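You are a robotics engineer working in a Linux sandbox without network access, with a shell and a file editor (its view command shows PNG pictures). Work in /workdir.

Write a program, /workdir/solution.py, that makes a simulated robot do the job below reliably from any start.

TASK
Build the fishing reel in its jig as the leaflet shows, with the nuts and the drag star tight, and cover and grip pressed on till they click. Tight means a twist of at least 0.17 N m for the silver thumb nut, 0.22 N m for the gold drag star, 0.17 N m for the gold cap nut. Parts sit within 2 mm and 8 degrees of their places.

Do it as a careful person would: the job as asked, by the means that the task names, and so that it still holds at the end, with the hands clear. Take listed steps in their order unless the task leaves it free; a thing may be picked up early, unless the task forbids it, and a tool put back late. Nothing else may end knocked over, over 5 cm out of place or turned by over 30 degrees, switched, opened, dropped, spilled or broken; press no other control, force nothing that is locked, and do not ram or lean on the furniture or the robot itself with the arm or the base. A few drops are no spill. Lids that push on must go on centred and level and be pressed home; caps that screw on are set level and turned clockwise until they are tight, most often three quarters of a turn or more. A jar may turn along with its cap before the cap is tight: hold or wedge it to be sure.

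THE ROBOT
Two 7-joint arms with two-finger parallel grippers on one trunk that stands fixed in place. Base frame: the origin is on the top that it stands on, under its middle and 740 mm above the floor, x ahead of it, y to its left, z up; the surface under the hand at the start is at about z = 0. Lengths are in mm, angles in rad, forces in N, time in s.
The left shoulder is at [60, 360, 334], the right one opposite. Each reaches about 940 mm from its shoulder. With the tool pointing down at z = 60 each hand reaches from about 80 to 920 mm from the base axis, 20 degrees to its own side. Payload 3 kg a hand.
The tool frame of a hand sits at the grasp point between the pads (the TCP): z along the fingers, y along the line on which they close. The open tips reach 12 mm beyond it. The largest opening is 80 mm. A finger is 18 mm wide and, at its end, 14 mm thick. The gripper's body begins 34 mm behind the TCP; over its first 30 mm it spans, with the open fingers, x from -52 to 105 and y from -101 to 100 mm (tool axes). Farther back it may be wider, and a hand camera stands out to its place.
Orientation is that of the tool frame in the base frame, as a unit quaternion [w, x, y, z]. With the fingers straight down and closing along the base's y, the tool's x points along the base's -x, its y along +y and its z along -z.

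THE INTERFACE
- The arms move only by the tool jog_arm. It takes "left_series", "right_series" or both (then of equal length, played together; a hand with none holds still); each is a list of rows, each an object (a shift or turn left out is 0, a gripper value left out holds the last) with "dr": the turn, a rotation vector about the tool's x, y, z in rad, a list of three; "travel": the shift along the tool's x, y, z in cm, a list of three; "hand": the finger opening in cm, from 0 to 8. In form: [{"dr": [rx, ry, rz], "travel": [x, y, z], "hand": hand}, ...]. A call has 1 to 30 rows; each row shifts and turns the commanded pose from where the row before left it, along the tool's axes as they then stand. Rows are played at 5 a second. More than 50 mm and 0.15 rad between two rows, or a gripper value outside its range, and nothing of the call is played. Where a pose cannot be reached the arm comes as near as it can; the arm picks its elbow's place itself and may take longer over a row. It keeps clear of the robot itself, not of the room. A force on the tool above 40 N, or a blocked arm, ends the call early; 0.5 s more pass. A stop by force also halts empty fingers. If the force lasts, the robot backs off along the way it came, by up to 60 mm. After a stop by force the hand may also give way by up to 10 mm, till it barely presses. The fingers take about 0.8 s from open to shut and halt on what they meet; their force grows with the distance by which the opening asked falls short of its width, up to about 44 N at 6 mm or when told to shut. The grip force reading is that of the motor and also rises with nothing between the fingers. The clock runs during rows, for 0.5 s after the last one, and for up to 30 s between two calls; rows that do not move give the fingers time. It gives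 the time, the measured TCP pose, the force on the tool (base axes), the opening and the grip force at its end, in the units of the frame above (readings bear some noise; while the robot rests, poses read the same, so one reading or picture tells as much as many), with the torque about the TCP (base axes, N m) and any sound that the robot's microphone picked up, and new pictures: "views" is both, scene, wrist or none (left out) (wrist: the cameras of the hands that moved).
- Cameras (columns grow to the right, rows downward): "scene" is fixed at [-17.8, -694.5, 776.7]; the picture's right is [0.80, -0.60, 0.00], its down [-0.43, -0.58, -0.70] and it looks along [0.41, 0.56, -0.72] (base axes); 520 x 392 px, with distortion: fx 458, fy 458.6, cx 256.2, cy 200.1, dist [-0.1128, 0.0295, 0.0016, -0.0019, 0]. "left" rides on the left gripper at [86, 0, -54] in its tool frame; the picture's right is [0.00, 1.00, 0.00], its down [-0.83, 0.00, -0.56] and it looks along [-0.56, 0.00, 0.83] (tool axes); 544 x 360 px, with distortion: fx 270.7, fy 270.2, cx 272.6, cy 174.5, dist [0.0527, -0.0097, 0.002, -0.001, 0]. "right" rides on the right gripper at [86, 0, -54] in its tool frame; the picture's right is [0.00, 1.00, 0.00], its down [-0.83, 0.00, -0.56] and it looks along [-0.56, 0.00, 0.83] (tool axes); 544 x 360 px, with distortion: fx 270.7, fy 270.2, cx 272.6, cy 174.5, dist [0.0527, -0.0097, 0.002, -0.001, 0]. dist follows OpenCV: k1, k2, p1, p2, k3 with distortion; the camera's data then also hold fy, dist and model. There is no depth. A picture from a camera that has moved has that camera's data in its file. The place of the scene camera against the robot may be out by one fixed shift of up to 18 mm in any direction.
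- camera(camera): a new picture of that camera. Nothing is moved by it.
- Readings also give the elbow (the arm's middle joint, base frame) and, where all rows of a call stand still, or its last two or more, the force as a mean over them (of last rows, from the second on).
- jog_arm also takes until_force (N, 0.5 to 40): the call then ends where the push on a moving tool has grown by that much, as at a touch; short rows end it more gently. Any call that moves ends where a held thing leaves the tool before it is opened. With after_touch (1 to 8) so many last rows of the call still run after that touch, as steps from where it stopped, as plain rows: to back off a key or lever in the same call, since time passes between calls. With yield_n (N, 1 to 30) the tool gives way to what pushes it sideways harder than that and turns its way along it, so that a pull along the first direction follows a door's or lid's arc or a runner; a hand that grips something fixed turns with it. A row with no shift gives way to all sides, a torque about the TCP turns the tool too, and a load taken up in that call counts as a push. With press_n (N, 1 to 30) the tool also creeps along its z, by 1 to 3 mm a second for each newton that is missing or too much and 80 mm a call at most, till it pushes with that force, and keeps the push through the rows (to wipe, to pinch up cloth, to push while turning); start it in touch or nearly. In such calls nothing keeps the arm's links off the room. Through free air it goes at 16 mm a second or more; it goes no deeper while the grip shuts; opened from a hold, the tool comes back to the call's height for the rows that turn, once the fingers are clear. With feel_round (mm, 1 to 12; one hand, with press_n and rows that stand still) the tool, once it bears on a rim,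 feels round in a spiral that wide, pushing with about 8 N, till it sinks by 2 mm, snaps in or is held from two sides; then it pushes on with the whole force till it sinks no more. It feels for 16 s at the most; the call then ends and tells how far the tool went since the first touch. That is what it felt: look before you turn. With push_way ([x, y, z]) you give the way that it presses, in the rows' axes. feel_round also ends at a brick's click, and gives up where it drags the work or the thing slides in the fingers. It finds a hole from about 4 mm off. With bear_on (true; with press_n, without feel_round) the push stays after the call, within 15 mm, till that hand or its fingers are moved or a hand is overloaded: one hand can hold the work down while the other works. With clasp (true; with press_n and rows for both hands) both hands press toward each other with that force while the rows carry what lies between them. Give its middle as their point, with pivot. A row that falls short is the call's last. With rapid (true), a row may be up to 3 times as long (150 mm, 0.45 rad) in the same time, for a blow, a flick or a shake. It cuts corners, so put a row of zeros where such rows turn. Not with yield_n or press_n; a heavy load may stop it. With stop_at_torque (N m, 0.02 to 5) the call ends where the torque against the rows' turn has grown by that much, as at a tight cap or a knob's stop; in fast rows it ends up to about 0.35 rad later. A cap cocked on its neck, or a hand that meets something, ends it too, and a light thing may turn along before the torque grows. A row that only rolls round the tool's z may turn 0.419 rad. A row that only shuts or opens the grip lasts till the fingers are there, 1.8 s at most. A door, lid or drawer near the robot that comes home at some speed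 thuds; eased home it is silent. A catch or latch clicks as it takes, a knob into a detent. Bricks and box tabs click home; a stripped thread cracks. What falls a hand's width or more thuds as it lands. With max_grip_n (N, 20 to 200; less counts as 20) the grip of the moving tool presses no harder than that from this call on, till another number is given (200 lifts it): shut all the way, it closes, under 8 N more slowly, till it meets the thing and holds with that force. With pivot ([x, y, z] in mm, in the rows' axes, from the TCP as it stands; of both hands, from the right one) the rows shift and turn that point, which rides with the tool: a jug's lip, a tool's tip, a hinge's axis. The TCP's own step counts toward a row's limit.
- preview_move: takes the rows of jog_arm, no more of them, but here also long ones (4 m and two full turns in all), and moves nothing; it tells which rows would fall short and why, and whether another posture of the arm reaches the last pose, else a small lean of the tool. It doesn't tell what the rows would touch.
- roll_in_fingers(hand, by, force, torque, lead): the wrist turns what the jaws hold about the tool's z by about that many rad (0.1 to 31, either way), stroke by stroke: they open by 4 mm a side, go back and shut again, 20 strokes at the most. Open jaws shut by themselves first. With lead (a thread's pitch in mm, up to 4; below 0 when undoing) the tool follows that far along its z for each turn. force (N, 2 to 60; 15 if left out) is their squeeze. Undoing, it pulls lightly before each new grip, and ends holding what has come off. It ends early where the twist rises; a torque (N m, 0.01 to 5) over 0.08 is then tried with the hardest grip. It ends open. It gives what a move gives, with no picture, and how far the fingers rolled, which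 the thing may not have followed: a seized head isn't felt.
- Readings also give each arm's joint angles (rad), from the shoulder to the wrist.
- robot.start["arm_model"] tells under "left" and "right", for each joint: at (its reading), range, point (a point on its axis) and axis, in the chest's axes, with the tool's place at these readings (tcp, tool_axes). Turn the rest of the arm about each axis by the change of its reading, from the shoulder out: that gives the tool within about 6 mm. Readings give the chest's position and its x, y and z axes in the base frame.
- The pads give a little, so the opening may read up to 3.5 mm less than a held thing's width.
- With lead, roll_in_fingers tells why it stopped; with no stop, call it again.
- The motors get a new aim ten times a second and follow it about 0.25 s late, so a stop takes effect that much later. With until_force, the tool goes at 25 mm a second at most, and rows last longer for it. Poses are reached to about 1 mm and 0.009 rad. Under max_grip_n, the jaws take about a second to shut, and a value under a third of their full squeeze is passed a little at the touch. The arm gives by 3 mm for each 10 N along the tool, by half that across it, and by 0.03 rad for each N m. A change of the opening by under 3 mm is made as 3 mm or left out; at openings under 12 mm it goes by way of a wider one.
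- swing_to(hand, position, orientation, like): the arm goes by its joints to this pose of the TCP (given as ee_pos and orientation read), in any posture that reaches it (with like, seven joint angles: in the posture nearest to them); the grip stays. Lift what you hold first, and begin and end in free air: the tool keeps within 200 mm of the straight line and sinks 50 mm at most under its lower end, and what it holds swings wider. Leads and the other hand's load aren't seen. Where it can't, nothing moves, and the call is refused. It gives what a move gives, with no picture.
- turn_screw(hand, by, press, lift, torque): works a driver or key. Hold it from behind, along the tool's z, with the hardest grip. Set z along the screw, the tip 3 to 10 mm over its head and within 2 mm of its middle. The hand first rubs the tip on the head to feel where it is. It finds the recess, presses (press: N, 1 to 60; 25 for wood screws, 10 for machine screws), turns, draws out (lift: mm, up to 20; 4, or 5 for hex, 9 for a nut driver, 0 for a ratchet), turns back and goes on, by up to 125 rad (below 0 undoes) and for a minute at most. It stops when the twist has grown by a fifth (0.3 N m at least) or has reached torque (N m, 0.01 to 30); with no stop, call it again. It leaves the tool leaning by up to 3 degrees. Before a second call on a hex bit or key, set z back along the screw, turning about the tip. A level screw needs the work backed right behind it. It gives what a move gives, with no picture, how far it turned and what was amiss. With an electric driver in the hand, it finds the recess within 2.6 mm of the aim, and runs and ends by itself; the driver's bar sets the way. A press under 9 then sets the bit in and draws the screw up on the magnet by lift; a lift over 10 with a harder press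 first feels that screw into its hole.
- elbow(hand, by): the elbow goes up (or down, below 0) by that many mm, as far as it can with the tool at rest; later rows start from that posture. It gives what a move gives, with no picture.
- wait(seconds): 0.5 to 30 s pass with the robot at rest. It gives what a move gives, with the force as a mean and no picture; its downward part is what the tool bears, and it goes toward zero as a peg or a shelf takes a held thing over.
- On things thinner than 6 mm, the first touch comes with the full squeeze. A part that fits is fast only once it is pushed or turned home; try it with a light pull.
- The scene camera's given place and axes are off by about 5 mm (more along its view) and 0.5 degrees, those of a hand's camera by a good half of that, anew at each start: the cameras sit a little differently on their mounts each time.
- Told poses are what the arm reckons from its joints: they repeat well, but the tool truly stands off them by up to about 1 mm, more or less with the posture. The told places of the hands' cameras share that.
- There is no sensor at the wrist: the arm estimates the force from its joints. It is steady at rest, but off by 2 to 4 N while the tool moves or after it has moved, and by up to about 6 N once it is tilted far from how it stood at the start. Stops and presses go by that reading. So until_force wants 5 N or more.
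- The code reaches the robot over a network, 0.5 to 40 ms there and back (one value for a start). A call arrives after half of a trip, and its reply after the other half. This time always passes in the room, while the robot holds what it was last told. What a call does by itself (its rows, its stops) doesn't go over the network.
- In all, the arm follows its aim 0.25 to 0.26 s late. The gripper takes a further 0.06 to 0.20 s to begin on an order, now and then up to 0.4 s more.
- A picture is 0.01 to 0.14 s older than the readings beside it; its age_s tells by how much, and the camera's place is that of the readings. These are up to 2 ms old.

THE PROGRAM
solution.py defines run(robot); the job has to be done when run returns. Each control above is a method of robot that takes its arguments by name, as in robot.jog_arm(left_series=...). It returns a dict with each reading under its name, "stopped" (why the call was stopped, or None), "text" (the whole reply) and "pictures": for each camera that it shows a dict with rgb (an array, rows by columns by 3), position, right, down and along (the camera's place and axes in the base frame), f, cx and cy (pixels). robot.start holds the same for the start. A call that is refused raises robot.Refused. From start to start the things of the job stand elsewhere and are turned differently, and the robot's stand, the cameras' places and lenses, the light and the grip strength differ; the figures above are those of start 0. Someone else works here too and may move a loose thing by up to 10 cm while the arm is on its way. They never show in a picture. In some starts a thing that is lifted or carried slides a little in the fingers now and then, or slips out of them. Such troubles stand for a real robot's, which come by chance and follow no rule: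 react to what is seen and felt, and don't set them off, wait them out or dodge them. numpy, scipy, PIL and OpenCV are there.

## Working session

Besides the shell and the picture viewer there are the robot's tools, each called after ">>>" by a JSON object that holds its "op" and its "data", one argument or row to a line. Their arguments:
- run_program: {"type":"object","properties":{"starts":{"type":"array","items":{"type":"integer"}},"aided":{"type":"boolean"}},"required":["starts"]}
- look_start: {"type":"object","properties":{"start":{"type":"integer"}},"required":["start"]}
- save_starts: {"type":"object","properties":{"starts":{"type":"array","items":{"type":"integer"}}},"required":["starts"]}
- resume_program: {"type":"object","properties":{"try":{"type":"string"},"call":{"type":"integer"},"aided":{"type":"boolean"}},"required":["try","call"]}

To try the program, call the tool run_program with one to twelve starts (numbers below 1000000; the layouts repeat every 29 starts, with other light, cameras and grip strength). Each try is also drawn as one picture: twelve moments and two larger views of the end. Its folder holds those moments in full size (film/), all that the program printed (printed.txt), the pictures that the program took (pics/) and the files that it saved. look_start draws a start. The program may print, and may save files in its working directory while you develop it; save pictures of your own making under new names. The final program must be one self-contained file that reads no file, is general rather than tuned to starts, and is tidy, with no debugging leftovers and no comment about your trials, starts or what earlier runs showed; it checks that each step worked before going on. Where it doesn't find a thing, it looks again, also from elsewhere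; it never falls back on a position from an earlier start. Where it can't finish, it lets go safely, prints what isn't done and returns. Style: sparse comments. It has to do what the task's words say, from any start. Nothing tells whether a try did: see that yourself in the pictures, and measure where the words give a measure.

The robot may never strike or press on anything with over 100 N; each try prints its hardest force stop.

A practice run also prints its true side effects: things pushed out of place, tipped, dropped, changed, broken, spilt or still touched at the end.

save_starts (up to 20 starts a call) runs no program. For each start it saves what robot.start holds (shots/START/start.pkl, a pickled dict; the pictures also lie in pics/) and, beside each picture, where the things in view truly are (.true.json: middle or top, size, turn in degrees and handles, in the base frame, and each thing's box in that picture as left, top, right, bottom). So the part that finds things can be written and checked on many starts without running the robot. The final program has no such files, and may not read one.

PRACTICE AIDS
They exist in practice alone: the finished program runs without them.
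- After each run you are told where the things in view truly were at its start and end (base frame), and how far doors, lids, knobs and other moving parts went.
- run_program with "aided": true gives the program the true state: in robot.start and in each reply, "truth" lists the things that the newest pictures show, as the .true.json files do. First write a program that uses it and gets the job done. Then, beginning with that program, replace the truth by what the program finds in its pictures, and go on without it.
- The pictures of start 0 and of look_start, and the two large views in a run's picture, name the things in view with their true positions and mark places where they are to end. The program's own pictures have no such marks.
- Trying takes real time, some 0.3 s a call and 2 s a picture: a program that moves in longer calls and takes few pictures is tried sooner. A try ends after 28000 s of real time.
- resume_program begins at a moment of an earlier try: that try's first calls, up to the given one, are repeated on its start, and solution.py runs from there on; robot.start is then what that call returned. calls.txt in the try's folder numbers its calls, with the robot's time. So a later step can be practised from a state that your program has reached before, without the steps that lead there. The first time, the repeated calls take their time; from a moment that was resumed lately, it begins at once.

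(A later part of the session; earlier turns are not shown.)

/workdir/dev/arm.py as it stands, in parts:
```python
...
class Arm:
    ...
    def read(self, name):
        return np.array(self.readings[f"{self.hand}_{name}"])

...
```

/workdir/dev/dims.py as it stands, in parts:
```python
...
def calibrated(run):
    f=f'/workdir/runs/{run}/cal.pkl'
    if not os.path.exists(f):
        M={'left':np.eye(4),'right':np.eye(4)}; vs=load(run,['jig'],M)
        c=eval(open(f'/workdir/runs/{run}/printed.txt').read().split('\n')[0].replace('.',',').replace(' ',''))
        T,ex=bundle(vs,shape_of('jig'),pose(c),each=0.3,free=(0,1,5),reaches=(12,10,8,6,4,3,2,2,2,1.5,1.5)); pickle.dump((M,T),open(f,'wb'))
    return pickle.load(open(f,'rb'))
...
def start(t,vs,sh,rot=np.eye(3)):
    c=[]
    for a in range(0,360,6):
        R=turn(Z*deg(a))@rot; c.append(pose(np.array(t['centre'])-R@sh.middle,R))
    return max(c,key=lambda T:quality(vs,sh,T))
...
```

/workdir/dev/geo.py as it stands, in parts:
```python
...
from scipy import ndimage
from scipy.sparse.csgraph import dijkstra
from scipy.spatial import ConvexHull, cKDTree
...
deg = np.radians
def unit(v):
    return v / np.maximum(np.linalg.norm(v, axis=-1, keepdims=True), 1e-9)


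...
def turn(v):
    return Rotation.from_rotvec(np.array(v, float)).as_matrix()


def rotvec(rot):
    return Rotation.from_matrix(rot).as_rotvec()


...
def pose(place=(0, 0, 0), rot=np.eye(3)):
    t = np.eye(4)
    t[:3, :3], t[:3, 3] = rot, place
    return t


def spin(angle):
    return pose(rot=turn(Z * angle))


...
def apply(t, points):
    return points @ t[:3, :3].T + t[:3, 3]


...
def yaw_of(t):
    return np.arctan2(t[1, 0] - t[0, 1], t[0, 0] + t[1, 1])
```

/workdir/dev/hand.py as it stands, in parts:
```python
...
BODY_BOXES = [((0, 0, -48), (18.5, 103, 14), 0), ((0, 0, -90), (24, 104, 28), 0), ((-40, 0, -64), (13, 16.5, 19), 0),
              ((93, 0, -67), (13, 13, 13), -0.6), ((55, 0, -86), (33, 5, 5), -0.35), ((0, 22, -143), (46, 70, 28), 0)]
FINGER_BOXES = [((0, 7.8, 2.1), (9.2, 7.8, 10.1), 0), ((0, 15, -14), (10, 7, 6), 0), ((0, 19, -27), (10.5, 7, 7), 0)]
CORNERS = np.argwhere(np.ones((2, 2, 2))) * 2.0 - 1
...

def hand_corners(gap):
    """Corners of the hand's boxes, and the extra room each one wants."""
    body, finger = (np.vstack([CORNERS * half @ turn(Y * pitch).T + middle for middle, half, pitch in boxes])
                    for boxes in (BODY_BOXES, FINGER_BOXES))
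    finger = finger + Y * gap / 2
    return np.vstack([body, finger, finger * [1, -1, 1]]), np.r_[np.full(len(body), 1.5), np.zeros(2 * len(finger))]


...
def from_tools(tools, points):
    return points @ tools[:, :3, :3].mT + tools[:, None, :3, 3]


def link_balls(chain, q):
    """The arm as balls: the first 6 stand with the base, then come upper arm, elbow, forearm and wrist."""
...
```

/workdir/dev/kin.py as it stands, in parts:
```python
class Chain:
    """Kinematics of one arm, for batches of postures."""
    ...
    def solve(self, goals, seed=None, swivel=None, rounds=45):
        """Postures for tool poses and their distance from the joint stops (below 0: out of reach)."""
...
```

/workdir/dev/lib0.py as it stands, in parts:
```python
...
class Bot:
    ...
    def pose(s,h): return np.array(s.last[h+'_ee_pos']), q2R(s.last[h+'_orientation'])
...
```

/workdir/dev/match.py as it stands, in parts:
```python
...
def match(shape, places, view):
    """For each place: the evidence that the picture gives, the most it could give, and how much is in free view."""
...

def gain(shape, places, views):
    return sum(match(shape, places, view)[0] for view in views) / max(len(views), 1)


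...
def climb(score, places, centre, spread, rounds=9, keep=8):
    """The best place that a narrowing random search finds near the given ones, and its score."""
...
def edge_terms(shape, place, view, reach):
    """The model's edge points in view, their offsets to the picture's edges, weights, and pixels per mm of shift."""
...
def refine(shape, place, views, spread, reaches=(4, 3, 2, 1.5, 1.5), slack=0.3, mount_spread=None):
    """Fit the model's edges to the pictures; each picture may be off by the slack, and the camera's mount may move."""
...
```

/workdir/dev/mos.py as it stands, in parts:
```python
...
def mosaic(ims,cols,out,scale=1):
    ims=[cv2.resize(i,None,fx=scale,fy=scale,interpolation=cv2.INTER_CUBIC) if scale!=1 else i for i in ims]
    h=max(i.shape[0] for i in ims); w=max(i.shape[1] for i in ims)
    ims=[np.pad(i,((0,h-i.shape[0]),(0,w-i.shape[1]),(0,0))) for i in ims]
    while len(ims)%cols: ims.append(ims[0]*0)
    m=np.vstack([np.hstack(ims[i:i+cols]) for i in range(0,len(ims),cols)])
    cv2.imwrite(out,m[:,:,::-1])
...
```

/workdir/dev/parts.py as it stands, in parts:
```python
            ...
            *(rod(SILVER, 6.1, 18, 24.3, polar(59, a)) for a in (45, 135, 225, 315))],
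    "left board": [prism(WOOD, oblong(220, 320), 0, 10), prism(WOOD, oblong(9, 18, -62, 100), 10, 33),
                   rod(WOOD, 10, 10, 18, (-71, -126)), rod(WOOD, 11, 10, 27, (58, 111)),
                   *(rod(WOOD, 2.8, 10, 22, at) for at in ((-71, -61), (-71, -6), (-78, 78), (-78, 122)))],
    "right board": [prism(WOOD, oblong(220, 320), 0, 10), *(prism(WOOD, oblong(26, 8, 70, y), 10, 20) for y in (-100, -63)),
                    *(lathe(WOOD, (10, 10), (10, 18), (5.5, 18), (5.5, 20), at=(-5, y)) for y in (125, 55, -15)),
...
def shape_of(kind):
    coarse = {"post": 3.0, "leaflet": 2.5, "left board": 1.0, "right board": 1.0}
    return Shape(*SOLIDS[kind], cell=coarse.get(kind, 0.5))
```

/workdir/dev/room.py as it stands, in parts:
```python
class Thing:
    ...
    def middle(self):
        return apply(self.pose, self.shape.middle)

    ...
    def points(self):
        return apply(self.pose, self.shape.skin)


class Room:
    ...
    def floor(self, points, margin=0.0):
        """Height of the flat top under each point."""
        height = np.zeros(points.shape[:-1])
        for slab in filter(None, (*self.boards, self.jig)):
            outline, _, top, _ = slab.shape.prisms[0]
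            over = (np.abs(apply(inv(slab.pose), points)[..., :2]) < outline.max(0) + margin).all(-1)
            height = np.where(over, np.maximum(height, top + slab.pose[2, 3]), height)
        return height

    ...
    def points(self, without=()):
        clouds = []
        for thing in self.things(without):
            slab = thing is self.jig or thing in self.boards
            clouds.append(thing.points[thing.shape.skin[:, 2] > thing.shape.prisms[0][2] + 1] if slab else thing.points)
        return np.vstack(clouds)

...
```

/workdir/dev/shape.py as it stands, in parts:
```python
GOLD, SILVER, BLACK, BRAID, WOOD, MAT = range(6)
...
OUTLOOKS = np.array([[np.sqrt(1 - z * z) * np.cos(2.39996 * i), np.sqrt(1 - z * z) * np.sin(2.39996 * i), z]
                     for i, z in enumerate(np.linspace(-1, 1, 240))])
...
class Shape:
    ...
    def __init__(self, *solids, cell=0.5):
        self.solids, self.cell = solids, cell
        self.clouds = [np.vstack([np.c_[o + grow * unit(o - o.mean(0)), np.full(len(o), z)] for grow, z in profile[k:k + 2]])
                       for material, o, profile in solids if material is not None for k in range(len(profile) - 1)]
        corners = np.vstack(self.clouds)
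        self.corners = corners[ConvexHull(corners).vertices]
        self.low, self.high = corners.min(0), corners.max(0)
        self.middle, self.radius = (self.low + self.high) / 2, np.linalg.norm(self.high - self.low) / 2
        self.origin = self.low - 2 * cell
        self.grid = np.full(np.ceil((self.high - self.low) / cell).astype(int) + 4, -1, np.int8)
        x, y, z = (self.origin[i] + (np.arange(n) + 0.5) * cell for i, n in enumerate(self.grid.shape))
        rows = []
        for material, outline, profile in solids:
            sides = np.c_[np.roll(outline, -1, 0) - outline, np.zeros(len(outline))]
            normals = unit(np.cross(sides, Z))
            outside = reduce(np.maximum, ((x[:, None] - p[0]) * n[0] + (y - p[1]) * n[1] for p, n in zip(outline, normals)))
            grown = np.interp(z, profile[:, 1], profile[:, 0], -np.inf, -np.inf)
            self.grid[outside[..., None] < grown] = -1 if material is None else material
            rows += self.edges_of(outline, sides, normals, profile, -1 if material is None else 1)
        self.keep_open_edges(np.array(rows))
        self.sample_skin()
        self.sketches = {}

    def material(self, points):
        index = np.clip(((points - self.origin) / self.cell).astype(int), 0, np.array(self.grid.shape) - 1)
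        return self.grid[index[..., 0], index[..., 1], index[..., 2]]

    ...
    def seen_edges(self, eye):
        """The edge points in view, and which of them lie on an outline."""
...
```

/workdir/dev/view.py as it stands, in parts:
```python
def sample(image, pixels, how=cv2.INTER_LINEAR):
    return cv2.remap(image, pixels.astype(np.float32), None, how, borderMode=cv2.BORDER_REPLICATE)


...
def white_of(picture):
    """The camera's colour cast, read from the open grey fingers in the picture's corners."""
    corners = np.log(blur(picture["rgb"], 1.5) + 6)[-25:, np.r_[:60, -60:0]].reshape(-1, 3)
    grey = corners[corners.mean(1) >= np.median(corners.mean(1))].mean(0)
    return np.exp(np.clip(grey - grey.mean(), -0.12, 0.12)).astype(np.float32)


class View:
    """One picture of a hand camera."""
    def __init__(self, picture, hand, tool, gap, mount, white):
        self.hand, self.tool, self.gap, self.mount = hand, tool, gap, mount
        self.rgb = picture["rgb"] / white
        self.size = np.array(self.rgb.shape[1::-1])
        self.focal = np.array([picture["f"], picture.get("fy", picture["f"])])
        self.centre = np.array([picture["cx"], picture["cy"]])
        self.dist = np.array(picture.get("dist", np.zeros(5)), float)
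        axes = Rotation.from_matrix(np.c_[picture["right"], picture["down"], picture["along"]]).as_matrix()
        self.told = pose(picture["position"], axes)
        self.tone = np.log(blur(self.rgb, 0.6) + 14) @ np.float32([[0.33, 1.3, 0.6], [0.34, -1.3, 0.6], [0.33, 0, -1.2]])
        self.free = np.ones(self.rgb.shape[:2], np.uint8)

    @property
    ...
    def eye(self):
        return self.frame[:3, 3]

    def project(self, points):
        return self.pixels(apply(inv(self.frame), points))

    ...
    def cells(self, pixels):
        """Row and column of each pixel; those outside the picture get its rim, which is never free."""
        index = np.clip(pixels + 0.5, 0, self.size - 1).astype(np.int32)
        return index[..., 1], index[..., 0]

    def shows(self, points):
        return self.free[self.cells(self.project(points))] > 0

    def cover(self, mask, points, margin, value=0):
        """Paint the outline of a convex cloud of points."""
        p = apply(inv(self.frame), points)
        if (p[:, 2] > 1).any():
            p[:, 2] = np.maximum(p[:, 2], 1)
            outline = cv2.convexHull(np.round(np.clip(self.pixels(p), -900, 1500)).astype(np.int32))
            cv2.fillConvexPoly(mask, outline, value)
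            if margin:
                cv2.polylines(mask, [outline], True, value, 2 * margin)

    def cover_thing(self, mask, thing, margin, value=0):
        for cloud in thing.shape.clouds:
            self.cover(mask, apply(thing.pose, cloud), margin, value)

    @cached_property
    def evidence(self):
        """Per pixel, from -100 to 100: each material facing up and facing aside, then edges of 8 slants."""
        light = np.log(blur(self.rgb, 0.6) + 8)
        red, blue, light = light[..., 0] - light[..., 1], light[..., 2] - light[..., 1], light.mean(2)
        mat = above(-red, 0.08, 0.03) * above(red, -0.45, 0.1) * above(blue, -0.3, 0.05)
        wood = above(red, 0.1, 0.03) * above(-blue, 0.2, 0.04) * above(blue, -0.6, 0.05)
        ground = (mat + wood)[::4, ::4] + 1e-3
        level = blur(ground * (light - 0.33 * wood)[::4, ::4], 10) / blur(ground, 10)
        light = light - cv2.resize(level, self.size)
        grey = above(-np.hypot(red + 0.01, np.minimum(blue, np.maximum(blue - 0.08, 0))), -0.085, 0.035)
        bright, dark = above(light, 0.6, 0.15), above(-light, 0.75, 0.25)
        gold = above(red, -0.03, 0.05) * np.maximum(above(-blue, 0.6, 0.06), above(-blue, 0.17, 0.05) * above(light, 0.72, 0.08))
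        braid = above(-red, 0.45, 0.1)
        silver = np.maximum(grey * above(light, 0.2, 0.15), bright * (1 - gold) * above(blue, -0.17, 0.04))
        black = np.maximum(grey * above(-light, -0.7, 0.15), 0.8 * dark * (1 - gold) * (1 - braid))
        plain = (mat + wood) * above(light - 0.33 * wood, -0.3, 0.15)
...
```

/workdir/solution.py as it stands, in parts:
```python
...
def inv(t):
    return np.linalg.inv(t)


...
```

```bash
cd /workdir/dev; cat devlib.py e5r.py fake.py mos.py; cat /tmp/t11.py; ls ../runs; cat ../shots/0/pics/000_scene.true.json | head -c 2500
```

```text
import pickle, time, traceback
NAMES={'brass spool bush':'bush','green braid spool':'spool','reel foot':'foot','frame pillar':'pillar','reel head plate':'head plate','steel pinion':'pinion','brass main gear':'gear','black drag washer':'black washer','steel drag washer':'steel washer','flanged drag sleeve':'sleeve','crank arm':'crank','silver thumb nut':'nut','black gear cover':'cover','gold drag star':'star','gold cap nut':'cap','black crank grip':'grip'}
SHOTS=[]; TRUTH={}
_look=Arm.look
def _rec(self,tag='',**kw):
    o=self.call('camera',camera=self.hand); p=dict(o['pictures'][self.hand]); p.update(tag=tag,cam=self.hand,truth=o.get('truth'),mount=self.mount.copy(),t=self.readings['time_s'],**kw)
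    p['tools']={a.hand:a.tool for a in (self,self.other)}; p['gaps']={a.hand:a.gap for a in (self,self.other)}
    for t in o.get('truth') or []: TRUTH[(t['name'],tuple(t['centre']))]=t
    SHOTS.append(p); v=View(p,self.hand,self.tool,self.gap,self.mount); v.n=len(SHOTS)-1; return v
Arm.look=_rec
def save(): pickle.dump(SHOTS,open('shots.pkl','wb'))
def quickjig(views):
    gx,gy=np.meshgrid(np.arange(60,520,2.),np.arange(-260,340,2.),indexing='ij'); P=np.stack([gx,gy,gx*0+18],-1)
    W=0
    for v in views:
        px=v.project(P); c=np.log(sample(v.rgb,px).astype(np.float32)+8)
        W=W+np.where(v.inside(px),np.where(c[...,0]-c[...,2]>0.3,1,-1),0)
    a,b=np.meshgrid(np.arange(-80,81,2.),np.arange(-80,81,2.)); m=np.maximum(abs(a),abs(b)); r=np.hypot(a,b)
    K=np.where(r<50,-1,np.where((m<71)&(r>54),1,np.where(m>74,-1,0))).astype(np.float32)
    s=cv2.filter2D(W.astype(np.float32),-1,K); i=np.unravel_index(s.argmax(),s.shape)
    return np.array([gx[i],gy[i],0.])
def run(robot):
    room=Room(); rd=dict(robot.start); L,R=Arm(robot,rd,'left',room),Arm(robot,rd,'right',room); L.other,R.other=R,L
    t0=time.time(); sc=Scout([L,R],room)
    def tag(vs,t,**kw):
        for v in vs: SHOTS[v.n].update(tag=t,**kw)
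        return vs
    for a in (L,R): a.move(shifted(a.tool,Z*(400-a.tool[2,3])))
    for a in (R,L) if abs(R.tool[1,3])<abs(L.tool[1,3]) else (L,R): a.park()
    hv=[]
    for a in (L,R):
        G=view_poses(np.array([310,50+110*a.side,0.]),[480],[10],[0]); hv+=tag(sc.look_from(a,G[0],a.postures(G)[0][0]),'high')
    c=quickjig(hv); print(c); room.jig=Thing('jig',pose(c)); room.leaflet=Thing('leaflet',pose(c+[208,0,0]))
    lid=Thing('leaflet',pose()); lid.shape=Shape((oblong(620,1200),0,110,WOOD),cell=10); lid.pose=pose([330,50,0]); room.parts.append(lid)
    try:
        tag(sc.survey(),'survey')
        print('survey',len(SHOTS),time.time()-t0,rd['time_s'])
        room.parts=[]; T=[t for t in TRUTH.values() if t['name'] in NAMES]
        if abs(c[1]-48)<5 and any(t['centre']==[75.,-37.,5.] for t in T):
            T+=[dict(name='gold cap nut',centre=[302.,-300.,17.],size=[25,25,14],tilt=0,yaw=0,foot_top_z=[10,24]),dict(name='black crank grip',centre=[107.,-225.,16.],size=[28,28,32],tilt=0,yaw=0,foot_top_z=[0,32])]
        for t in T:
            th=Thing(NAMES[t['name']],pose()); r=max(t['size'][:2])/2+3
            if t['tilt']: r=max(t['size'])/2+3
            th.shape=Shape((circle(r),0,t['foot_top_z'][1],WOOD),cell=2); th.pose=pose([*t['centre'][:2],0]); room.parts.append(th); th.t=t
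        print(len(T))
        for a in (L,R):
            vs=[]
            for d,sl in ((190,35),(190,35),(180,10),(260,45),(190,35)): vs+=tag(sc.look_at(c+[0,0,60],d,vs,sl,[a],[room.jig]),'jig')
        for th in sorted(room.parts,key=lambda t:t.pose[1,3]):
            t=th.t; k=th.kind
            if k in ('black washer','steel washer','pillar'): continue
            d=180 if k in('spool','head plate') else 140; vs=[]
            for sl in (12,42,42): vs+=tag(sc.look_at(t['centre'],d,vs,sl,None,[th]),'close',thing=t)
            if len(vs)<3: print('few',k,t['centre'])
    except Exception: traceback.print_exc()
    save(); print('done',time.time()-t0,rd['time_s'],len(SHOTS))
# dev: kinematic stand-in for the robot, for dry runs
import pickle,glob,json
class Fake:
    class Refused(Exception): pass
    def __init__(s,k):
        s.start=pickle.load(open(f'/workdir/shots/{k}/start.pkl','rb')); s.r=dict(s.start); s.n=0
        s.ch={h:Chain(s.start['arm_model'][h],np.array(s.start['chest position']),s.start['chest axes']) for h in('left','right')}
        s.truth=[t for f in glob.glob(f'/workdir/shots/{k}/pics/*.true.json') for t in json.load(open(f))['things']]+[dict(name='reel tail plate',centre=[285,0,60])]
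        s.r['stopped']=None
    def set(s,h,q):
        T=s.ch[h].forward(q)[0][0]; s.n+=1
        s.r.update({h+'_joint angles':list(q),h+'_ee_pos':list(T[:3,3]),h+'_orientation':Rotation.from_matrix(T[:3,:3]).as_quat(scalar_first=True)}); return dict(s.r)
    def swing_to(s,hand,position,orientation,like): return s.set(hand,np.array(like))
    def jog_arm(s,**kw):
        for h in('left','right'):
            q=np.array(s.r[h+'_joint angles']); T=s.ch[h].forward(q)[0][0]
            for r in kw.get(h+'_series',[]):
                T=T@pose(np.array(r.get('travel',[0,0,0]))*10,turn(r.get('dr',[0,0,0])))
                if 'hand' in r: s.r[h+'_finger_gap']=r['hand']*10
                q=s.ch[h].solve(T,q,rounds=8)[0][0]
            s.set(h,q)
        return dict(s.r)
    def camera(s,camera): return dict(s.r,truth=s.truth)
import pickle,sys,numpy as np,cv2
def mosaic(ims,cols,out,scale=1):
    ims=[cv2.resize(i,None,fx=scale,fy=scale,interpolation=cv2.INTER_CUBIC) if scale!=1 else i for i in ims]
    h=max(i.shape[0] for i in ims); w=max(i.shape[1] for i in ims)
    ims=[np.pad(i,((0,h-i.shape[0]),(0,w-i.shape[1]),(0,0))) for i in ims]
    while len(ims)%cols: ims.append(ims[0]*0)
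    m=np.vstack([np.hstack(ims[i:i+cols]) for i in range(0,len(ims),cols)])
    cv2.imwrite(out,m[:,:,::-1])
if __name__=='__main__':
    S=pickle.load(open(sys.argv[1]+'/shots.pkl','rb'))
    sel=[s for s in S if s['tag'] in sys.argv[2].split(',')]
    mosaic([s['rgb'][::-1,::-1] for s in sel],int(sys.argv[3]),'/tmp/m.png',float(sys.argv[4]) if len(sys.argv)>4 else 1)
import pickle,sys
for f in 'geo shape parts view hand match'.split(): exec(open(f'/workdir/dev/{f}.py').read())
sys.path.insert(0,'/workdir/dev'); from mos import mosaic
import time
S=pickle.load(open('/workdir/runs/011_start16/shots.pkl','rb')); st=pickle.load(open('/workdir/shots/16/start.pkl','rb'))
ims=[]
for n in (0,3,9,12,14,20):
    s=S[n]; h=s['cam']; t=time.time(); v=View(s,h,s['tools'][h],80,np.eye(4),white_of(st['pictures'][h])); e=np.maximum(v.evidence,0)/100; print(time.time()-t)
    c=e[...,0,None]*[255,200,0]+e[...,2,None]*[255,255,255]+e[...,4,None]*[60,60,255]+e[...,6,None]*[0,255,0]+e[...,8,None]*[90,50,20]+e[...,10,None]*[0,60,30]
    im=s['rgb'].copy(); m=np.ones(im.shape[:2],np.uint8)
    for mid,half,pitch in FINGER_BOXES:
        for sg in (1,-1): v.cover(m,apply(v.tool,(CORNERS*half+mid+Y*40)*[1,sg,1]),0)
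    im[m==0,0]=200
    ims+=[im,np.clip(c,0,255).astype(np.uint8),np.repeat((e[...,12:].max(2)*255).astype(np.uint8)[...,None],3,2)]
mosaic(ims,3,'/tmp/m.png',.9)
002_start1
003_start1
004_start2
006_start2
007_start0
007_start2
008_start14
008_start8
009_start14
009_start8
010_start14
010_start8
011_start0
011_start11
011_start12
011_start16
011_start17
011_start18
011_start4
011_start5
011_start8
011_start9
{"time_s": 0.0, "things": [{"name": "green braid spool", "centre": [347.0, 353.0, 56.0], "size": [71.0, 71.0, 92.0], "yaw": 180.0, "tilt": 0, "foot_top_z": [10.0, 102.0], "box": [124, 87, 154, 121]}, {"name": "reel foot", "centre": [232.0, 447.0, 13.0], "size": [92.0, 26.0, 64.0], "yaw": 167.0, "tilt": 90, "foot_top_z": [0.0, 26.0], "box": [75, 102, 108, 123]}, {"name": "frame pillar", "centre": [267.0, 255.0, 42.0], "size": [13.0, 13.0, 64.0], "yaw": -95.0, "tilt": 0, "foot_top_z": [10.0, 74.0], "box": [123, 123, 133, 144]}, {"name": "frame pillar", "centre": [262.0, 200.0, 42.0], "size": [13.0, 13.0, 64.0], "yaw": -95.0, "tilt": 0, "foot_top_z": [10.0, 74.0], "box": [131, 134, 140, 157]}, {"name": "reel head plate", "centre": [380.0, 201.0, 48.0], "size": [104.0, 104.0, 75.0], "yaw": 68.0, "tilt": 0, "foot_top_z": [10.0, 85.0], "box": [157, 113, 197, 149]}, {"name": "steel pinion", "centre": [321.0, -322.0, 16.0], "size": [14.0, 14.0, 12.0], "yaw": 83.0, "tilt": 0, "foot_top_z": [10.0, 22.0], "box": [277, 275, 284, 284]}, {"name": "black drag washer", "centre": [350.0, -140.0, 19.0], "size": [30.0, 30.0, 3.0], "yaw": -90.0, "tilt": 0, "foot_top_z": [18.0, 21.0], "box": [233, 212, 247, 222]}, {"name": "steel drag washer", "centre": [350.0, -210.0, 20.0], "size": [30.0, 30.0, 3.0], "yaw": -90.0, "tilt": 0, "foot_top_z": [18.0, 21.0], "box": [252, 231, 266, 242]}, {"name":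 "black drag washer", "centre": [350.0, -280.0, 19.0], "size": [30.0, 30.0, 3.0], "yaw": -90.0, "tilt": 0, "foot_top_z": [18.0, 21.0], "box": [272, 252, 287, 264]}, {"name": "flanged drag sleeve", "centre": [502.0, -337.0, 9.0], "size": [30.0, 30.0, 17.0], "yaw": 18.0, "tilt": 0, "foot_top_z": [0.0, 17.0], "box": [344, 239, 357, 253]}, {"name": "crank arm", "centre": [421.0, -356.0, 31.0], "size": [18.0, 95.0, 30.0], "yaw": -129.0, "tilt": 12, "foot_top_z": [9.0, 54.0], "box": [307, 255, 354, 272]}, {"name": "silver thumb nut", "centre": [221.0, 289.0, 9.0], "size": [25.0, 25.0, 14.0], "yaw": 52.0, "tilt": 22, "foot_top_z": [-4.0, 22.0], "box": [103, 138, 114, 148]}, {"name": "silver thumb nut", "centre": [456.0, 398.0, 17.0], "size": [25.0, 25.0, 14.0], "yaw": 108.0, "tilt": 0, "foot_top_z": [10.0, 24.0], "box": [163, 90, 172, 97]}, {"name": "black gear cover", "centre": [412.0, -252.0, 23.0], "size": [43.0, 58.0, 25.0], "yaw": -164.0, "tilt": 0, "foot_top_z": [10.0, 35.0], "box": [281, 222, 307, 247]}, {"name": "gold drag star", "centre": [288.0, -422.0, 16.0], "size": [50.0, 52.0, 12.0]
```

View /workdir/start0/pics/000_scene.png

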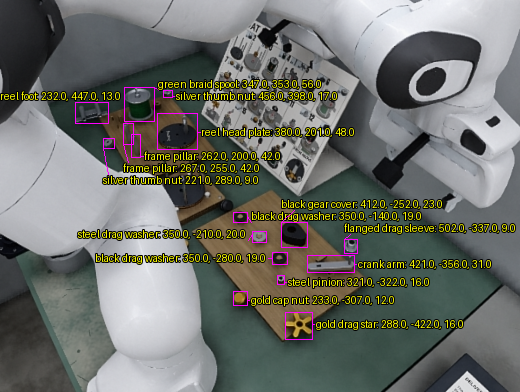

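```bash
cd /workdir/dev; mkdir -p old; mv e1.py e2.py e3.py e3r.py e4r.py lib0.py meas.py dims.py e5r.py old/
python3 - <<'E'
import re
s=open('view.py').read()
s=s.replace('''        self.free = np.ones(self.rgb.shape[:2], np.uint8)
''','''        self.bare = np.pad(np.ones(self.size[::-1] - 4, np.uint8), 2)
        self.free = self.bare
''')
s=s.replace('''    def cover_thing(self, mask, thing, margin, value=0):
        for cloud in thing.shape.clouds:
            self.cover(mask, apply(thing.pose, cloud), margin, value)
''','''    def screen(self, things, target=None):
        """Leave out the pixels of these things, or only of their pieces that are nearer than the target."""
        self.free = self.bare.copy()
        limit = np.inf if target is None else np.linalg.norm(target - self.eye)
        for thing in things:
            for cloud in thing.shape.clouds[thing.shape.slab:]:
                cloud = apply(thing.pose, cloud)
                if np.linalg.norm(cloud.mean(0) - self.eye) < limit:
                    self.cover(self.free, cloud, 2)
''')
s=s.replace('''    def cover(self, mask, points, margin, value=0):
        """Paint the outline of a convex cloud of points."""''','''    def cover(self, mask, points, margin):
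        """Blank the outline of a convex cloud of points."""''')
s=s.replace("cv2.fillConvexPoly(mask, outline, value)","cv2.fillConvexPoly(mask, outline, 0)").replace("True, value, 2 * margin","True, 0, 2 * margin")
open('view.py','w').write(s)
s=open('shape.py').read()
s=s.replace("self.solids, self.cell = solids, cell","self.solids, self.cell, self.slab = solids, cell, int(solids[0][0] == WOOD)")
open('shape.py','w').write(s)
s=open('room.py').read()
s=s.replace('''            outline, _, top, _ = slab.shape.prisms[0]
            over = (np.abs(apply(inv(slab.pose), points)[..., :2]) < outline.max(0) + margin).all(-1)
            height = np.where(over, np.maximum(height, top + slab.pose[2, 3]), height)''','''            corner = slab.shape.clouds[0].max(0)
            over = (np.abs(apply(inv(slab.pose), points)[..., :2]) < corner[:2] + margin).all(-1)
            height = np.where(over, np.maximum(height, corner[2] + slab.pose[2, 3]), height)''')
s=s.replace('''            slab = thing is self.jig or thing in self.boards
            clouds.append(thing.points[thing.shape.skin[:, 2] > thing.shape.prisms[0][2] + 1] if slab else thing.points)''','''            shape = thing.shape
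            clouds.append(thing.points[shape.skin[:, 2] > shape.clouds[0][:, 2].max() + 1] if shape.slab else thing.points)''')
open('room.py','w').write(s)
E
cat > load.py <<'E'
# dev: build Views from recorded shots
import pickle,sys,time,glob,os,json
for f in 'geo shape parts view hand kin room match'.split()+[f for f in ['find'] if os.path.exists('/workdir/dev/find.py')]: exec(open(f'/workdir/dev/{f}.py').read())
sys.path.insert(0,'/workdir/dev'); from mos import mosaic
NAMES={'brass spool bush':'bush','green braid spool':'spool','reel foot':'foot','frame pillar':'pillar','reel head plate':'head plate','steel pinion':'pinion','brass main gear':'gear','black drag washer':'black washer','steel drag washer':'steel washer','flanged drag sleeve':'sleeve','crank arm':'crank','silver thumb nut':'nut','black gear cover':'cover','gold drag star':'star','gold cap nut':'cap','black crank grip':'grip'}
RUNS=['010_start8','010_start14']+[f'011_start{k}' for k in (0,4,5,8,9,11,12,16,17,18)]
def load(run,tags=None):
    k=int(run.split('start')[1]); S=pickle.load(open(f'/workdir/runs/{run}/shots.pkl','rb')); st=pickle.load(open(f'/workdir/shots/{k}/start.pkl','rb'))
    ch={h:Chain(st['arm_model'][h],np.array(st['chest position']),st['chest axes']) for h in('left','right')}
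    M={h:np.eye(4) for h in ch}; V=[]
    for n,s in enumerate(S):
        if tags and s['tag'] not in tags: continue
        h=s['cam']; v=View(s,h,s['tools'][h],s['gaps'][h],M[h],white_of(st['pictures'][h])); v.s=s; v.tag=s['tag']; v.n=n
        for c in finger_clouds(v.gap): v.cover(v.bare,apply(v.tool,c),4)
        for g in ch:
            _,b,r=link_balls(ch[g],ch[g].solve(s['tools'][g],swivel=0.)[0])
            for p,q in list(zip(b[0],r))[:15]: v.cover(v.bare,p+q*OUTLOOKS[::5],4)
        V.append(v)
    return V,M
def draw(v,things,im=None,sc=1,col=(255,0,255)):
    if im is None: im=cv2.resize(v.s['rgb'],None,fx=sc,fy=sc,interpolation=cv2.INTER_CUBIC)
    for t in things:
        i=t.shape.seen_edges(apply(inv(t.pose),v.eye))[0]; P=apply(t.pose,t.shape.point[i]); P=P[apply(inv(v.frame),P)[:,2]>5]
        for x,y in np.round((v.project(P)+.5)*sc-.5).astype(int):
            if 0<=x<im.shape[1] and 0<=y<im.shape[0]: im[y,x]=col
    return im
E
python3 - <<'E'
s=open('/workdir/dev/hand.py').read()
s=s.replace('''def hand_corners(gap):
    """Corners of the hand's boxes, and the extra room each one wants."""
    body, finger = (np.vstack([CORNERS * half @ turn(Y * pitch).T + middle for middle, half, pitch in boxes])
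                    for boxes in (BODY_BOXES, FINGER_BOXES))
    finger = finger + Y * gap / 2
    return np.vstack([body, finger, finger * [1, -1, 1]]), np.r_[np.full(len(body), 1.5), np.zeros(2 * len(finger))]
''','''def finger_clouds(gap):
    return [(CORNERS * half + middle + Y * gap / 2) * [1, side, 1] for middle, half, _ in FINGER_BOXES for side in (1, -1)]


def hand_corners(gap):
    """Corners of the hand's boxes, and the extra room each one wants."""
    body = np.vstack([CORNERS * half @ turn(Y * pitch).T + middle for middle, half, pitch in BODY_BOXES])
    fingers = np.vstack(finger_clouds(gap))
    return np.vstack([body, fingers]), np.r_[np.full(len(body), 1.5), np.zeros(len(fingers))]
''')
open('/workdir/dev/hand.py','w').write(s)
E
cat > /tmp/t12.py <<'E'
exec(open('/workdir/dev/load.py').read())
ims=[]
for run in RUNS[1::2]:
    V,M=load(run,['high'])
    P=np.stack(np.meshgrid(np.arange(900,-100,-3.),np.arange(900,-900,-3.),[0.],indexing='ij'),-1)[:,:,0]
    acc=0;n=1e-6;e=0
    for v in V:
        px=v.project(P); ok=v.shows(P)&(apply(inv(v.frame),P)[...,2]>1)
        acc=acc+sample(v.s['rgb'],px)*ok[...,None]*1.; n=n+ok; e=e+v.evidence[v.cells(px)][...,2*MAT]*ok*1.
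    ims+=[(acc/n[...,None]).astype(np.uint8),np.repeat((e/n*1.27+127).astype(np.uint8)[...,None],3,2)]
mosaic(ims,4,'/tmp/m.png',.75)
E
python3 /tmp/t12.py
```

```text
(no output)
```

View /tmp/m.png

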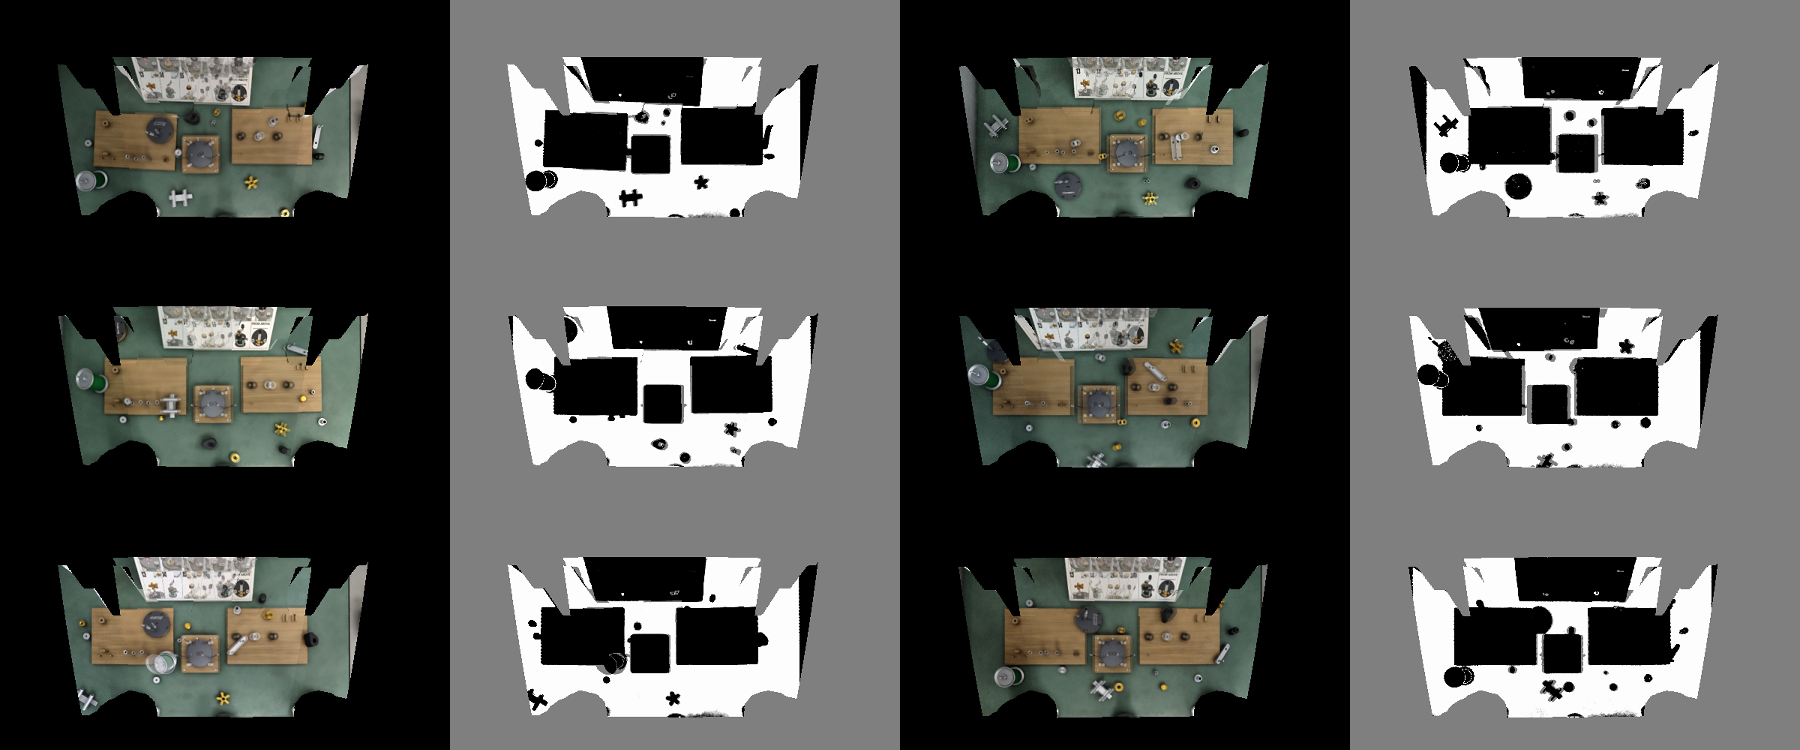

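```bash
cd /workdir/dev; python3 - <<'E'
s=open('shape.py').read()
s=s.replace('''        self.corners = corners[ConvexHull(corners).vertices]
''','''        wrapping = ConvexHull(corners)
        self.corners, self.facets = corners[wrapping.vertices], np.unique(wrapping.equations.round(3), axis=0)
''')
s=s.replace('''    def material(self, points):''','''    @cached_property
    def rests(self):
        """The directions that point down when the body lies still on a flat top."""
        centre = self.origin + (np.argwhere(self.grid >= 0).mean(0) + 0.5) * self.cell
        normals, levels = self.facets[:, :3], self.facets[:, 3]
        feet = centre - (normals @ centre + levels)[:, None] * normals
        return unit(normals[(feet @ normals.T + levels).max(1) < 0.05])

    def material(self, points):''')
open('shape.py','w').write(s)
s=open('match.py').read()
s=s.replace('''def gain(shape, places, views):
    return sum(match(shape, places, view)[0] for view in views) / max(len(views), 1)
''','''def tally(shape, places, views):
    total, middles = np.zeros((3, len(places))), from_tools(places, shape.middle[None])[:, 0]
    for view in views:
        near = view.frames(middles, shape.radius)
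        if near.any():
            total[:, near] += match(shape, places[near], view)
    return total


def gain(shape, places, views):
    evidence, _, shown = tally(shape, places, views)
    return evidence / (shown + 0.7)
''')
open('match.py','w').write(s)
s=open('view.py').read()
s=s.replace('''    def shows(self, points):''','''    def frames(self, points, radius=0.0):
        """Whether balls round these points reach into the picture."""
        p = apply(inv(self.frame), points)
        return (np.abs(p[..., :2]) < p[..., 2:] * self.size / self.focal / 2 + radius).all(-1) & (p[..., 2] > 0)

    def shows(self, points):''')
s=s.replace("return self.free[self.cells(self.project(points))] > 0","return (self.free[self.cells(self.project(points))] > 0) & self.frames(points)")
open('view.py','w').write(s)
s=open('geo.py').read()
s=s.replace('''    t = np.eye(4)
    t[:3, :3], t[:3, 3] = rot, place
    return t''','''    t = np.tile(np.eye(4), (*np.broadcast_shapes(np.shape(place)[:-1], rot.shape[:-2]), 1, 1))
    t[..., :3, :3], t[..., :3, 3] = rot, place
    return t''')
s=s.replace("return pose(rot=turn(Z * angle))","return pose(rot=turn(np.multiply.outer(angle, Z)))")
s=s.replace("from scipy.sparse.csgraph","from scipy.optimize import linear_sum_assignment\nfrom scipy.sparse.csgraph")
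s+='''

def lattice(*axes):
    return np.stack(np.meshgrid(*axes, indexing="ij"), -1).astype(float)
'''
open('geo.py','w').write(s)
E
cat > find.py <<'E'
def find_fixture(kind, xs, ys, yaws, views):
    shape, grid = shape_of(kind), lattice(xs, ys, deg(yaws)).reshape(-1, 3)
    places = pose(grid * [1, 1, 0]) @ spin(grid[:, 2])
    place, _ = climb(lambda p: gain(shape, p, views), places, np.zeros(3), (10, 10, 0, 0, 0, 0.1), 12)
    return Thing(kind, place)


def quality(thing, views):
    """How well the pictures bear the thing out, and in how many of them it shows."""
    evidence, most, shown = tally(thing.shape, thing.pose[None], views)[:, 0]
    return evidence / max(most, 1), shown


def calibrate(jig, views):
    """Fit the jig and the place of one hand's camera to each other."""
    mount = views[0].mount

    def for_mounts(mounts):
        return sum(match(jig.shape, view.frame @ inv(view.told @ mounts) @ jig.pose, view)[0] for view in views)

    for size in (1, 0.5, 0.3):
        turns = jig.pose @ spin(np.arange(4) * np.pi / 2)
        jig.pose = climb(lambda p: gain(jig.shape, p, views), turns, np.zeros(3), size * np.array([3, 3, 0, 0, 0, 0.03]))[0]
        mount[:] = climb(for_mounts, mount[None].copy(), np.zeros(3), size * np.array([2, 2, 3, 0.004, 0.004, 0.004]))[0]
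    jig.pose = refine(jig.shape, jig.pose, views, (3, 3, 0, 0, 0, 0.05), (3, 2, 2, 1.5, 1.5, 1.5), 0.3, (3, 3, 5, 0.01, 0.01, 0.01))
E
cat > /tmp/t13.py <<'E'
exec(open('/workdir/dev/load.py').read())
ims=[]
for run in RUNS:
    t0=time.time(); V,M=load(run,['high','jig','survey']); H=[v for v in V if v.tag=='high']
    jig=find_fixture('jig',range(150,480,12),range(-250,350,12),(0,30,60),H); x,y=jig.pose[:2,3]
    print(run,jig.pose[:2,3].round(1),np.degrees(yaw_of(jig.pose)).round(1),np.round(quality(jig,H),2),end=' ')
    B=[find_fixture(k,range(150,560,15),y+s*np.arange(150,450,15),(-10,0,10),H) for k,s in (('left board',1),('right board',-1))]
    for v in H: v.screen([jig])
    lf=find_fixture('leaflet',range(380,620,15),y+np.arange(-200,200,15),(-8,0,8),H)
    for t in B+[lf]: print((t.pose[:2,3]-[x,y]).round(0),np.degrees(yaw_of(t.pose)).round(1),np.round(quality(t,H)[0],2),end=' ')
    print(round(time.time()-t0,1))
    ims.append(draw(H[0],[jig,lf]+B)[::-1,::-1])
    for h in M:
        J=[v for v in V if v.tag=='jig' and v.hand==h]; calibrate(jig,J)
        T=[edge_terms(jig.shape,jig.pose,v,1.5) for v in J]; o,w=(np.concatenate([t[i] for t in T]) for i in (1,2))
        print('   ',h,jig.pose[:2,3].round(2),np.degrees(yaw_of(jig.pose)).round(2),M[h][:3,3].round(1),np.degrees(rotvec(M[h][:3,:3])).round(2),'res',np.sqrt((w*o*o).sum()/w.sum()).round(2),w.mean().round(3),np.round(quality(jig,J),2),round(time.time()-t0,1))
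    pickle.dump(dict(M=M,jig=jig.pose,B=[b.pose for b in B],lf=lf.pose),open(f'/workdir/runs/{run}/cal.pkl','wb'))
mosaic(ims,4,'/tmp/m.png',.9)
E
python3 /tmp/t13.py
```

```text
010_start8 [282.6  49.5] -0.1 [0.81 2.  ] [ 67. 261.] 0.3 0.82 [  75. -273.] 1.1 0.89 [217. -42.] -1.5 1.07 3.7
    left [285.14  49.8 ] 0.15 [-0.8  0.7  4.1] [-0.08  0.14 -0.53] res 0.38 0.286 [0.72 5.  ] 4.7
    right [285.03  49.89] 0.15 [-0.5  1.2 -6.4] [-0.11 -0.02  0.13] res 0.33 0.328 [0.71 5.  ] 5.5
010_start14 [280.3  96.6] -0.2 [0.75 2.  ] [ 59. 260.] -3.5 0.66 [  79. -275.] 5.7 0.85 [206.  12.] -2.8 0.96 1.6
    left [284.89 100.15] 179.57 [ 0.2 -0.3 -0.4] [-0.01 -0.05  0.15] res 0.38 0.233 [0.69 4.96] 2.5
    right [284.49 100.06] 0.06 [-0.8  4.6 -5.7] [-0.19  0.35 -0.09] res 0.41 0.285 [0.74 4.98] 3.4
011_start0 [286.9   0.8] 0.5 [0.82 2.  ] [ 58. 256.] -3.6 0.58 [  67. -265.] 0.7 0.87 [216.  38.] 2.7 1.0 1.6
    left [2.8476e+02 2.2000e-01] 0.16 [-0.5  1.2  0.6] [ 0.4  -0.06 -0.19] res 0.4 0.274 [0.72 5.  ] 2.5
    right [285.19   0.86] -0.26 [ 0.  -0.3  1.7] [0.14 0.   0.04] res 0.38 0.311 [0.74 4.98] 3.4
011_start4 [284.6  -3.9] 1.2 [0.73 2.  ] [ 77. 265.] 4.0 0.92 [  68. -264.] 0.6 0.86 [217. -29.] -1.3 1.05 1.5
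    left [2.8485e+02 1.3000e-01] -0.31 [ 5.4 -1.   3.2] [ 0.25 -0.07  0.07] res 0.34 0.344 [0.69 5.  ] 2.3
    right [ 2.8471e+02 -2.0000e-01] 89.85 [-0.1  2.  -4.9] [0.03 0.28 0.1 ] res 0.41 0.238 [0.68 4.99] 3.2
011_start5 [285.3  -1.1] 0.3 [0.77 2.  ] [ 67. 270.] 0.1 0.72 [  87. -263.] 3.9 0.85 [209. -20.] 2.8 1.07 1.5
    left [ 2.8516e+02 -1.0000e-01] 0.1 [-0.4  2.9 -2.2] [-0.03  0.05 -0.13] res 0.34 0.326 [0.75 5.  ] 2.4
    right [2.8469e+02 1.0000e-02] 0.02 [0.7 0.1 0. ] [0.12 0.15 0.23] res 0.35 0.331 [0.72 4.98] 3.2
011_start8 [283.5  48.6] -0.5 [0.83 2.  ] [ 67. 262.] 0.1 0.82 [  74. -271.] 1.9 0.89 [217. -40.] -1.2 1.05 1.6
    left [285.18  49.8 ] 0.02 [-0.6  0.7  4.1] [-0.06  0.04 -0.44] res 0.37 0.289 [0.74 5.  ] 2.6
    right [285.1  49.9] 0.02 [-0.1  1.  -6.4] [-0.16 -0.13  0.24] res 0.33 0.325 [0.71 5.  ] 3.5
011_start9 [281.4  49.2] -2.1 [0.63 2.  ] [ 67. 279.] 7.8 0.74 [  68. -235.] -11.2 0.73 [215. -48.] -0.2 1.12 1.6
    left [284.82  50.34] 0.14 [2.2 1.5 4.4] [-0.45  0.15  0.12] res 0.33 0.355 [0.75 4.99] 2.5
    right [285.05  49.87] 0.06 [-2.   0.5  1.4] [ 0.1  -0.02  0.17] res 0.35 0.327 [0.71 4.97] 3.4
011_start11 [282.  105.9] 1.1 [0.74 2.  ] [ 68. 256.] -0.9 0.88 [  74. -296.] 7.3 0.79 [221.  42.] 0.6 0.92 1.6
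    left [284.68 100.09] 0.29 [ 1.2  0.6 -1.4] [-0.2   0.12 -0.17] res 0.36 0.319 [0.69 4.99] 2.5
    right [284.82  99.98] -0.06 [0.3 4.5 7.8] [ 0.31 -0.44 -0.  ] res 0.36 0.33 [0.75 4.97] 3.4
011_start12 [282.4  99.8] -0.8 [0.79 2.  ] [ 73. 264.] -0.1 0.66 [  78. -297.] 1.1 0.82 [217. -72.] 1.6 1.01 1.6
    left [285.34  99.92] 0.02 [ 2.1  0.9 -7.5] [-0.13 -0.23  0.26] res 0.38 0.301 [0.72 5.  ] 2.4
    right [285.   100.29] 0.03 [0.3 2.5 2.9] [-0.01  0.35 -0.05] res 0.39 0.279 [0.71 4.98] 3.4
011_start16 [284.6  99.3] 0.1 [0.83 2.  ] [ 68. 308.] 2.5 0.58 [  68. -261.] 2.3 0.8 [209.   3.] -0.7 0.91 1.7
    left [284.81  99.99] 0.06 [-2.8  0.3  2.5] [ 0.25  0.08 -0.05] res 0.39 0.296 [0.68 4.99] 2.7
    right [284.89  99.71] 0.11 [ 0.2  0.3 -5. ] [0.05 0.01 0.29] res 0.36 0.31 [0.71 5.  ] 3.6
011_start17 [282.7  -0.9] 0.1 [0.82 2.  ] [ 66. 259.] 4.7 0.64 [  23. -277.] 1.7 0.83 [217.  -9.] 1.2 1.11 1.5
    left [2.8507e+02 1.8000e-01] -0.04 [-0.4 -0.2 -3. ] [-0.07  0.3  -0.1 ] res 0.34 0.326 [0.74 5.  ] 2.4
    right [ 2.8369e+02 -2.3000e-01] 0.61 [ 1.1  0.2 -1.9] [-0.49  0.25 -0.27] res 0.53 0.169 [0.67 4.98] 3.3
011_start18 [284.4  52.4] -0.0 [0.82 2.  ] [ 68. 264.] 0.1 0.89 [  76. -265.] -2.0 0.87 [211. -69.] -0.5 1.1 1.6
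    left [285.22  49.95] 0.17 [ 0.3  1.6 -0.9] [-0.05 -0.1  -0.11] res 0.36 0.31 [0.75 5.  ] 2.5
    right [284.96  50.25] 0.15 [ 0.7  0.7 -1.4] [ 0.04 -0.25 -0.06] res 0.37 0.295 [0.72 4.99] 3.4
```

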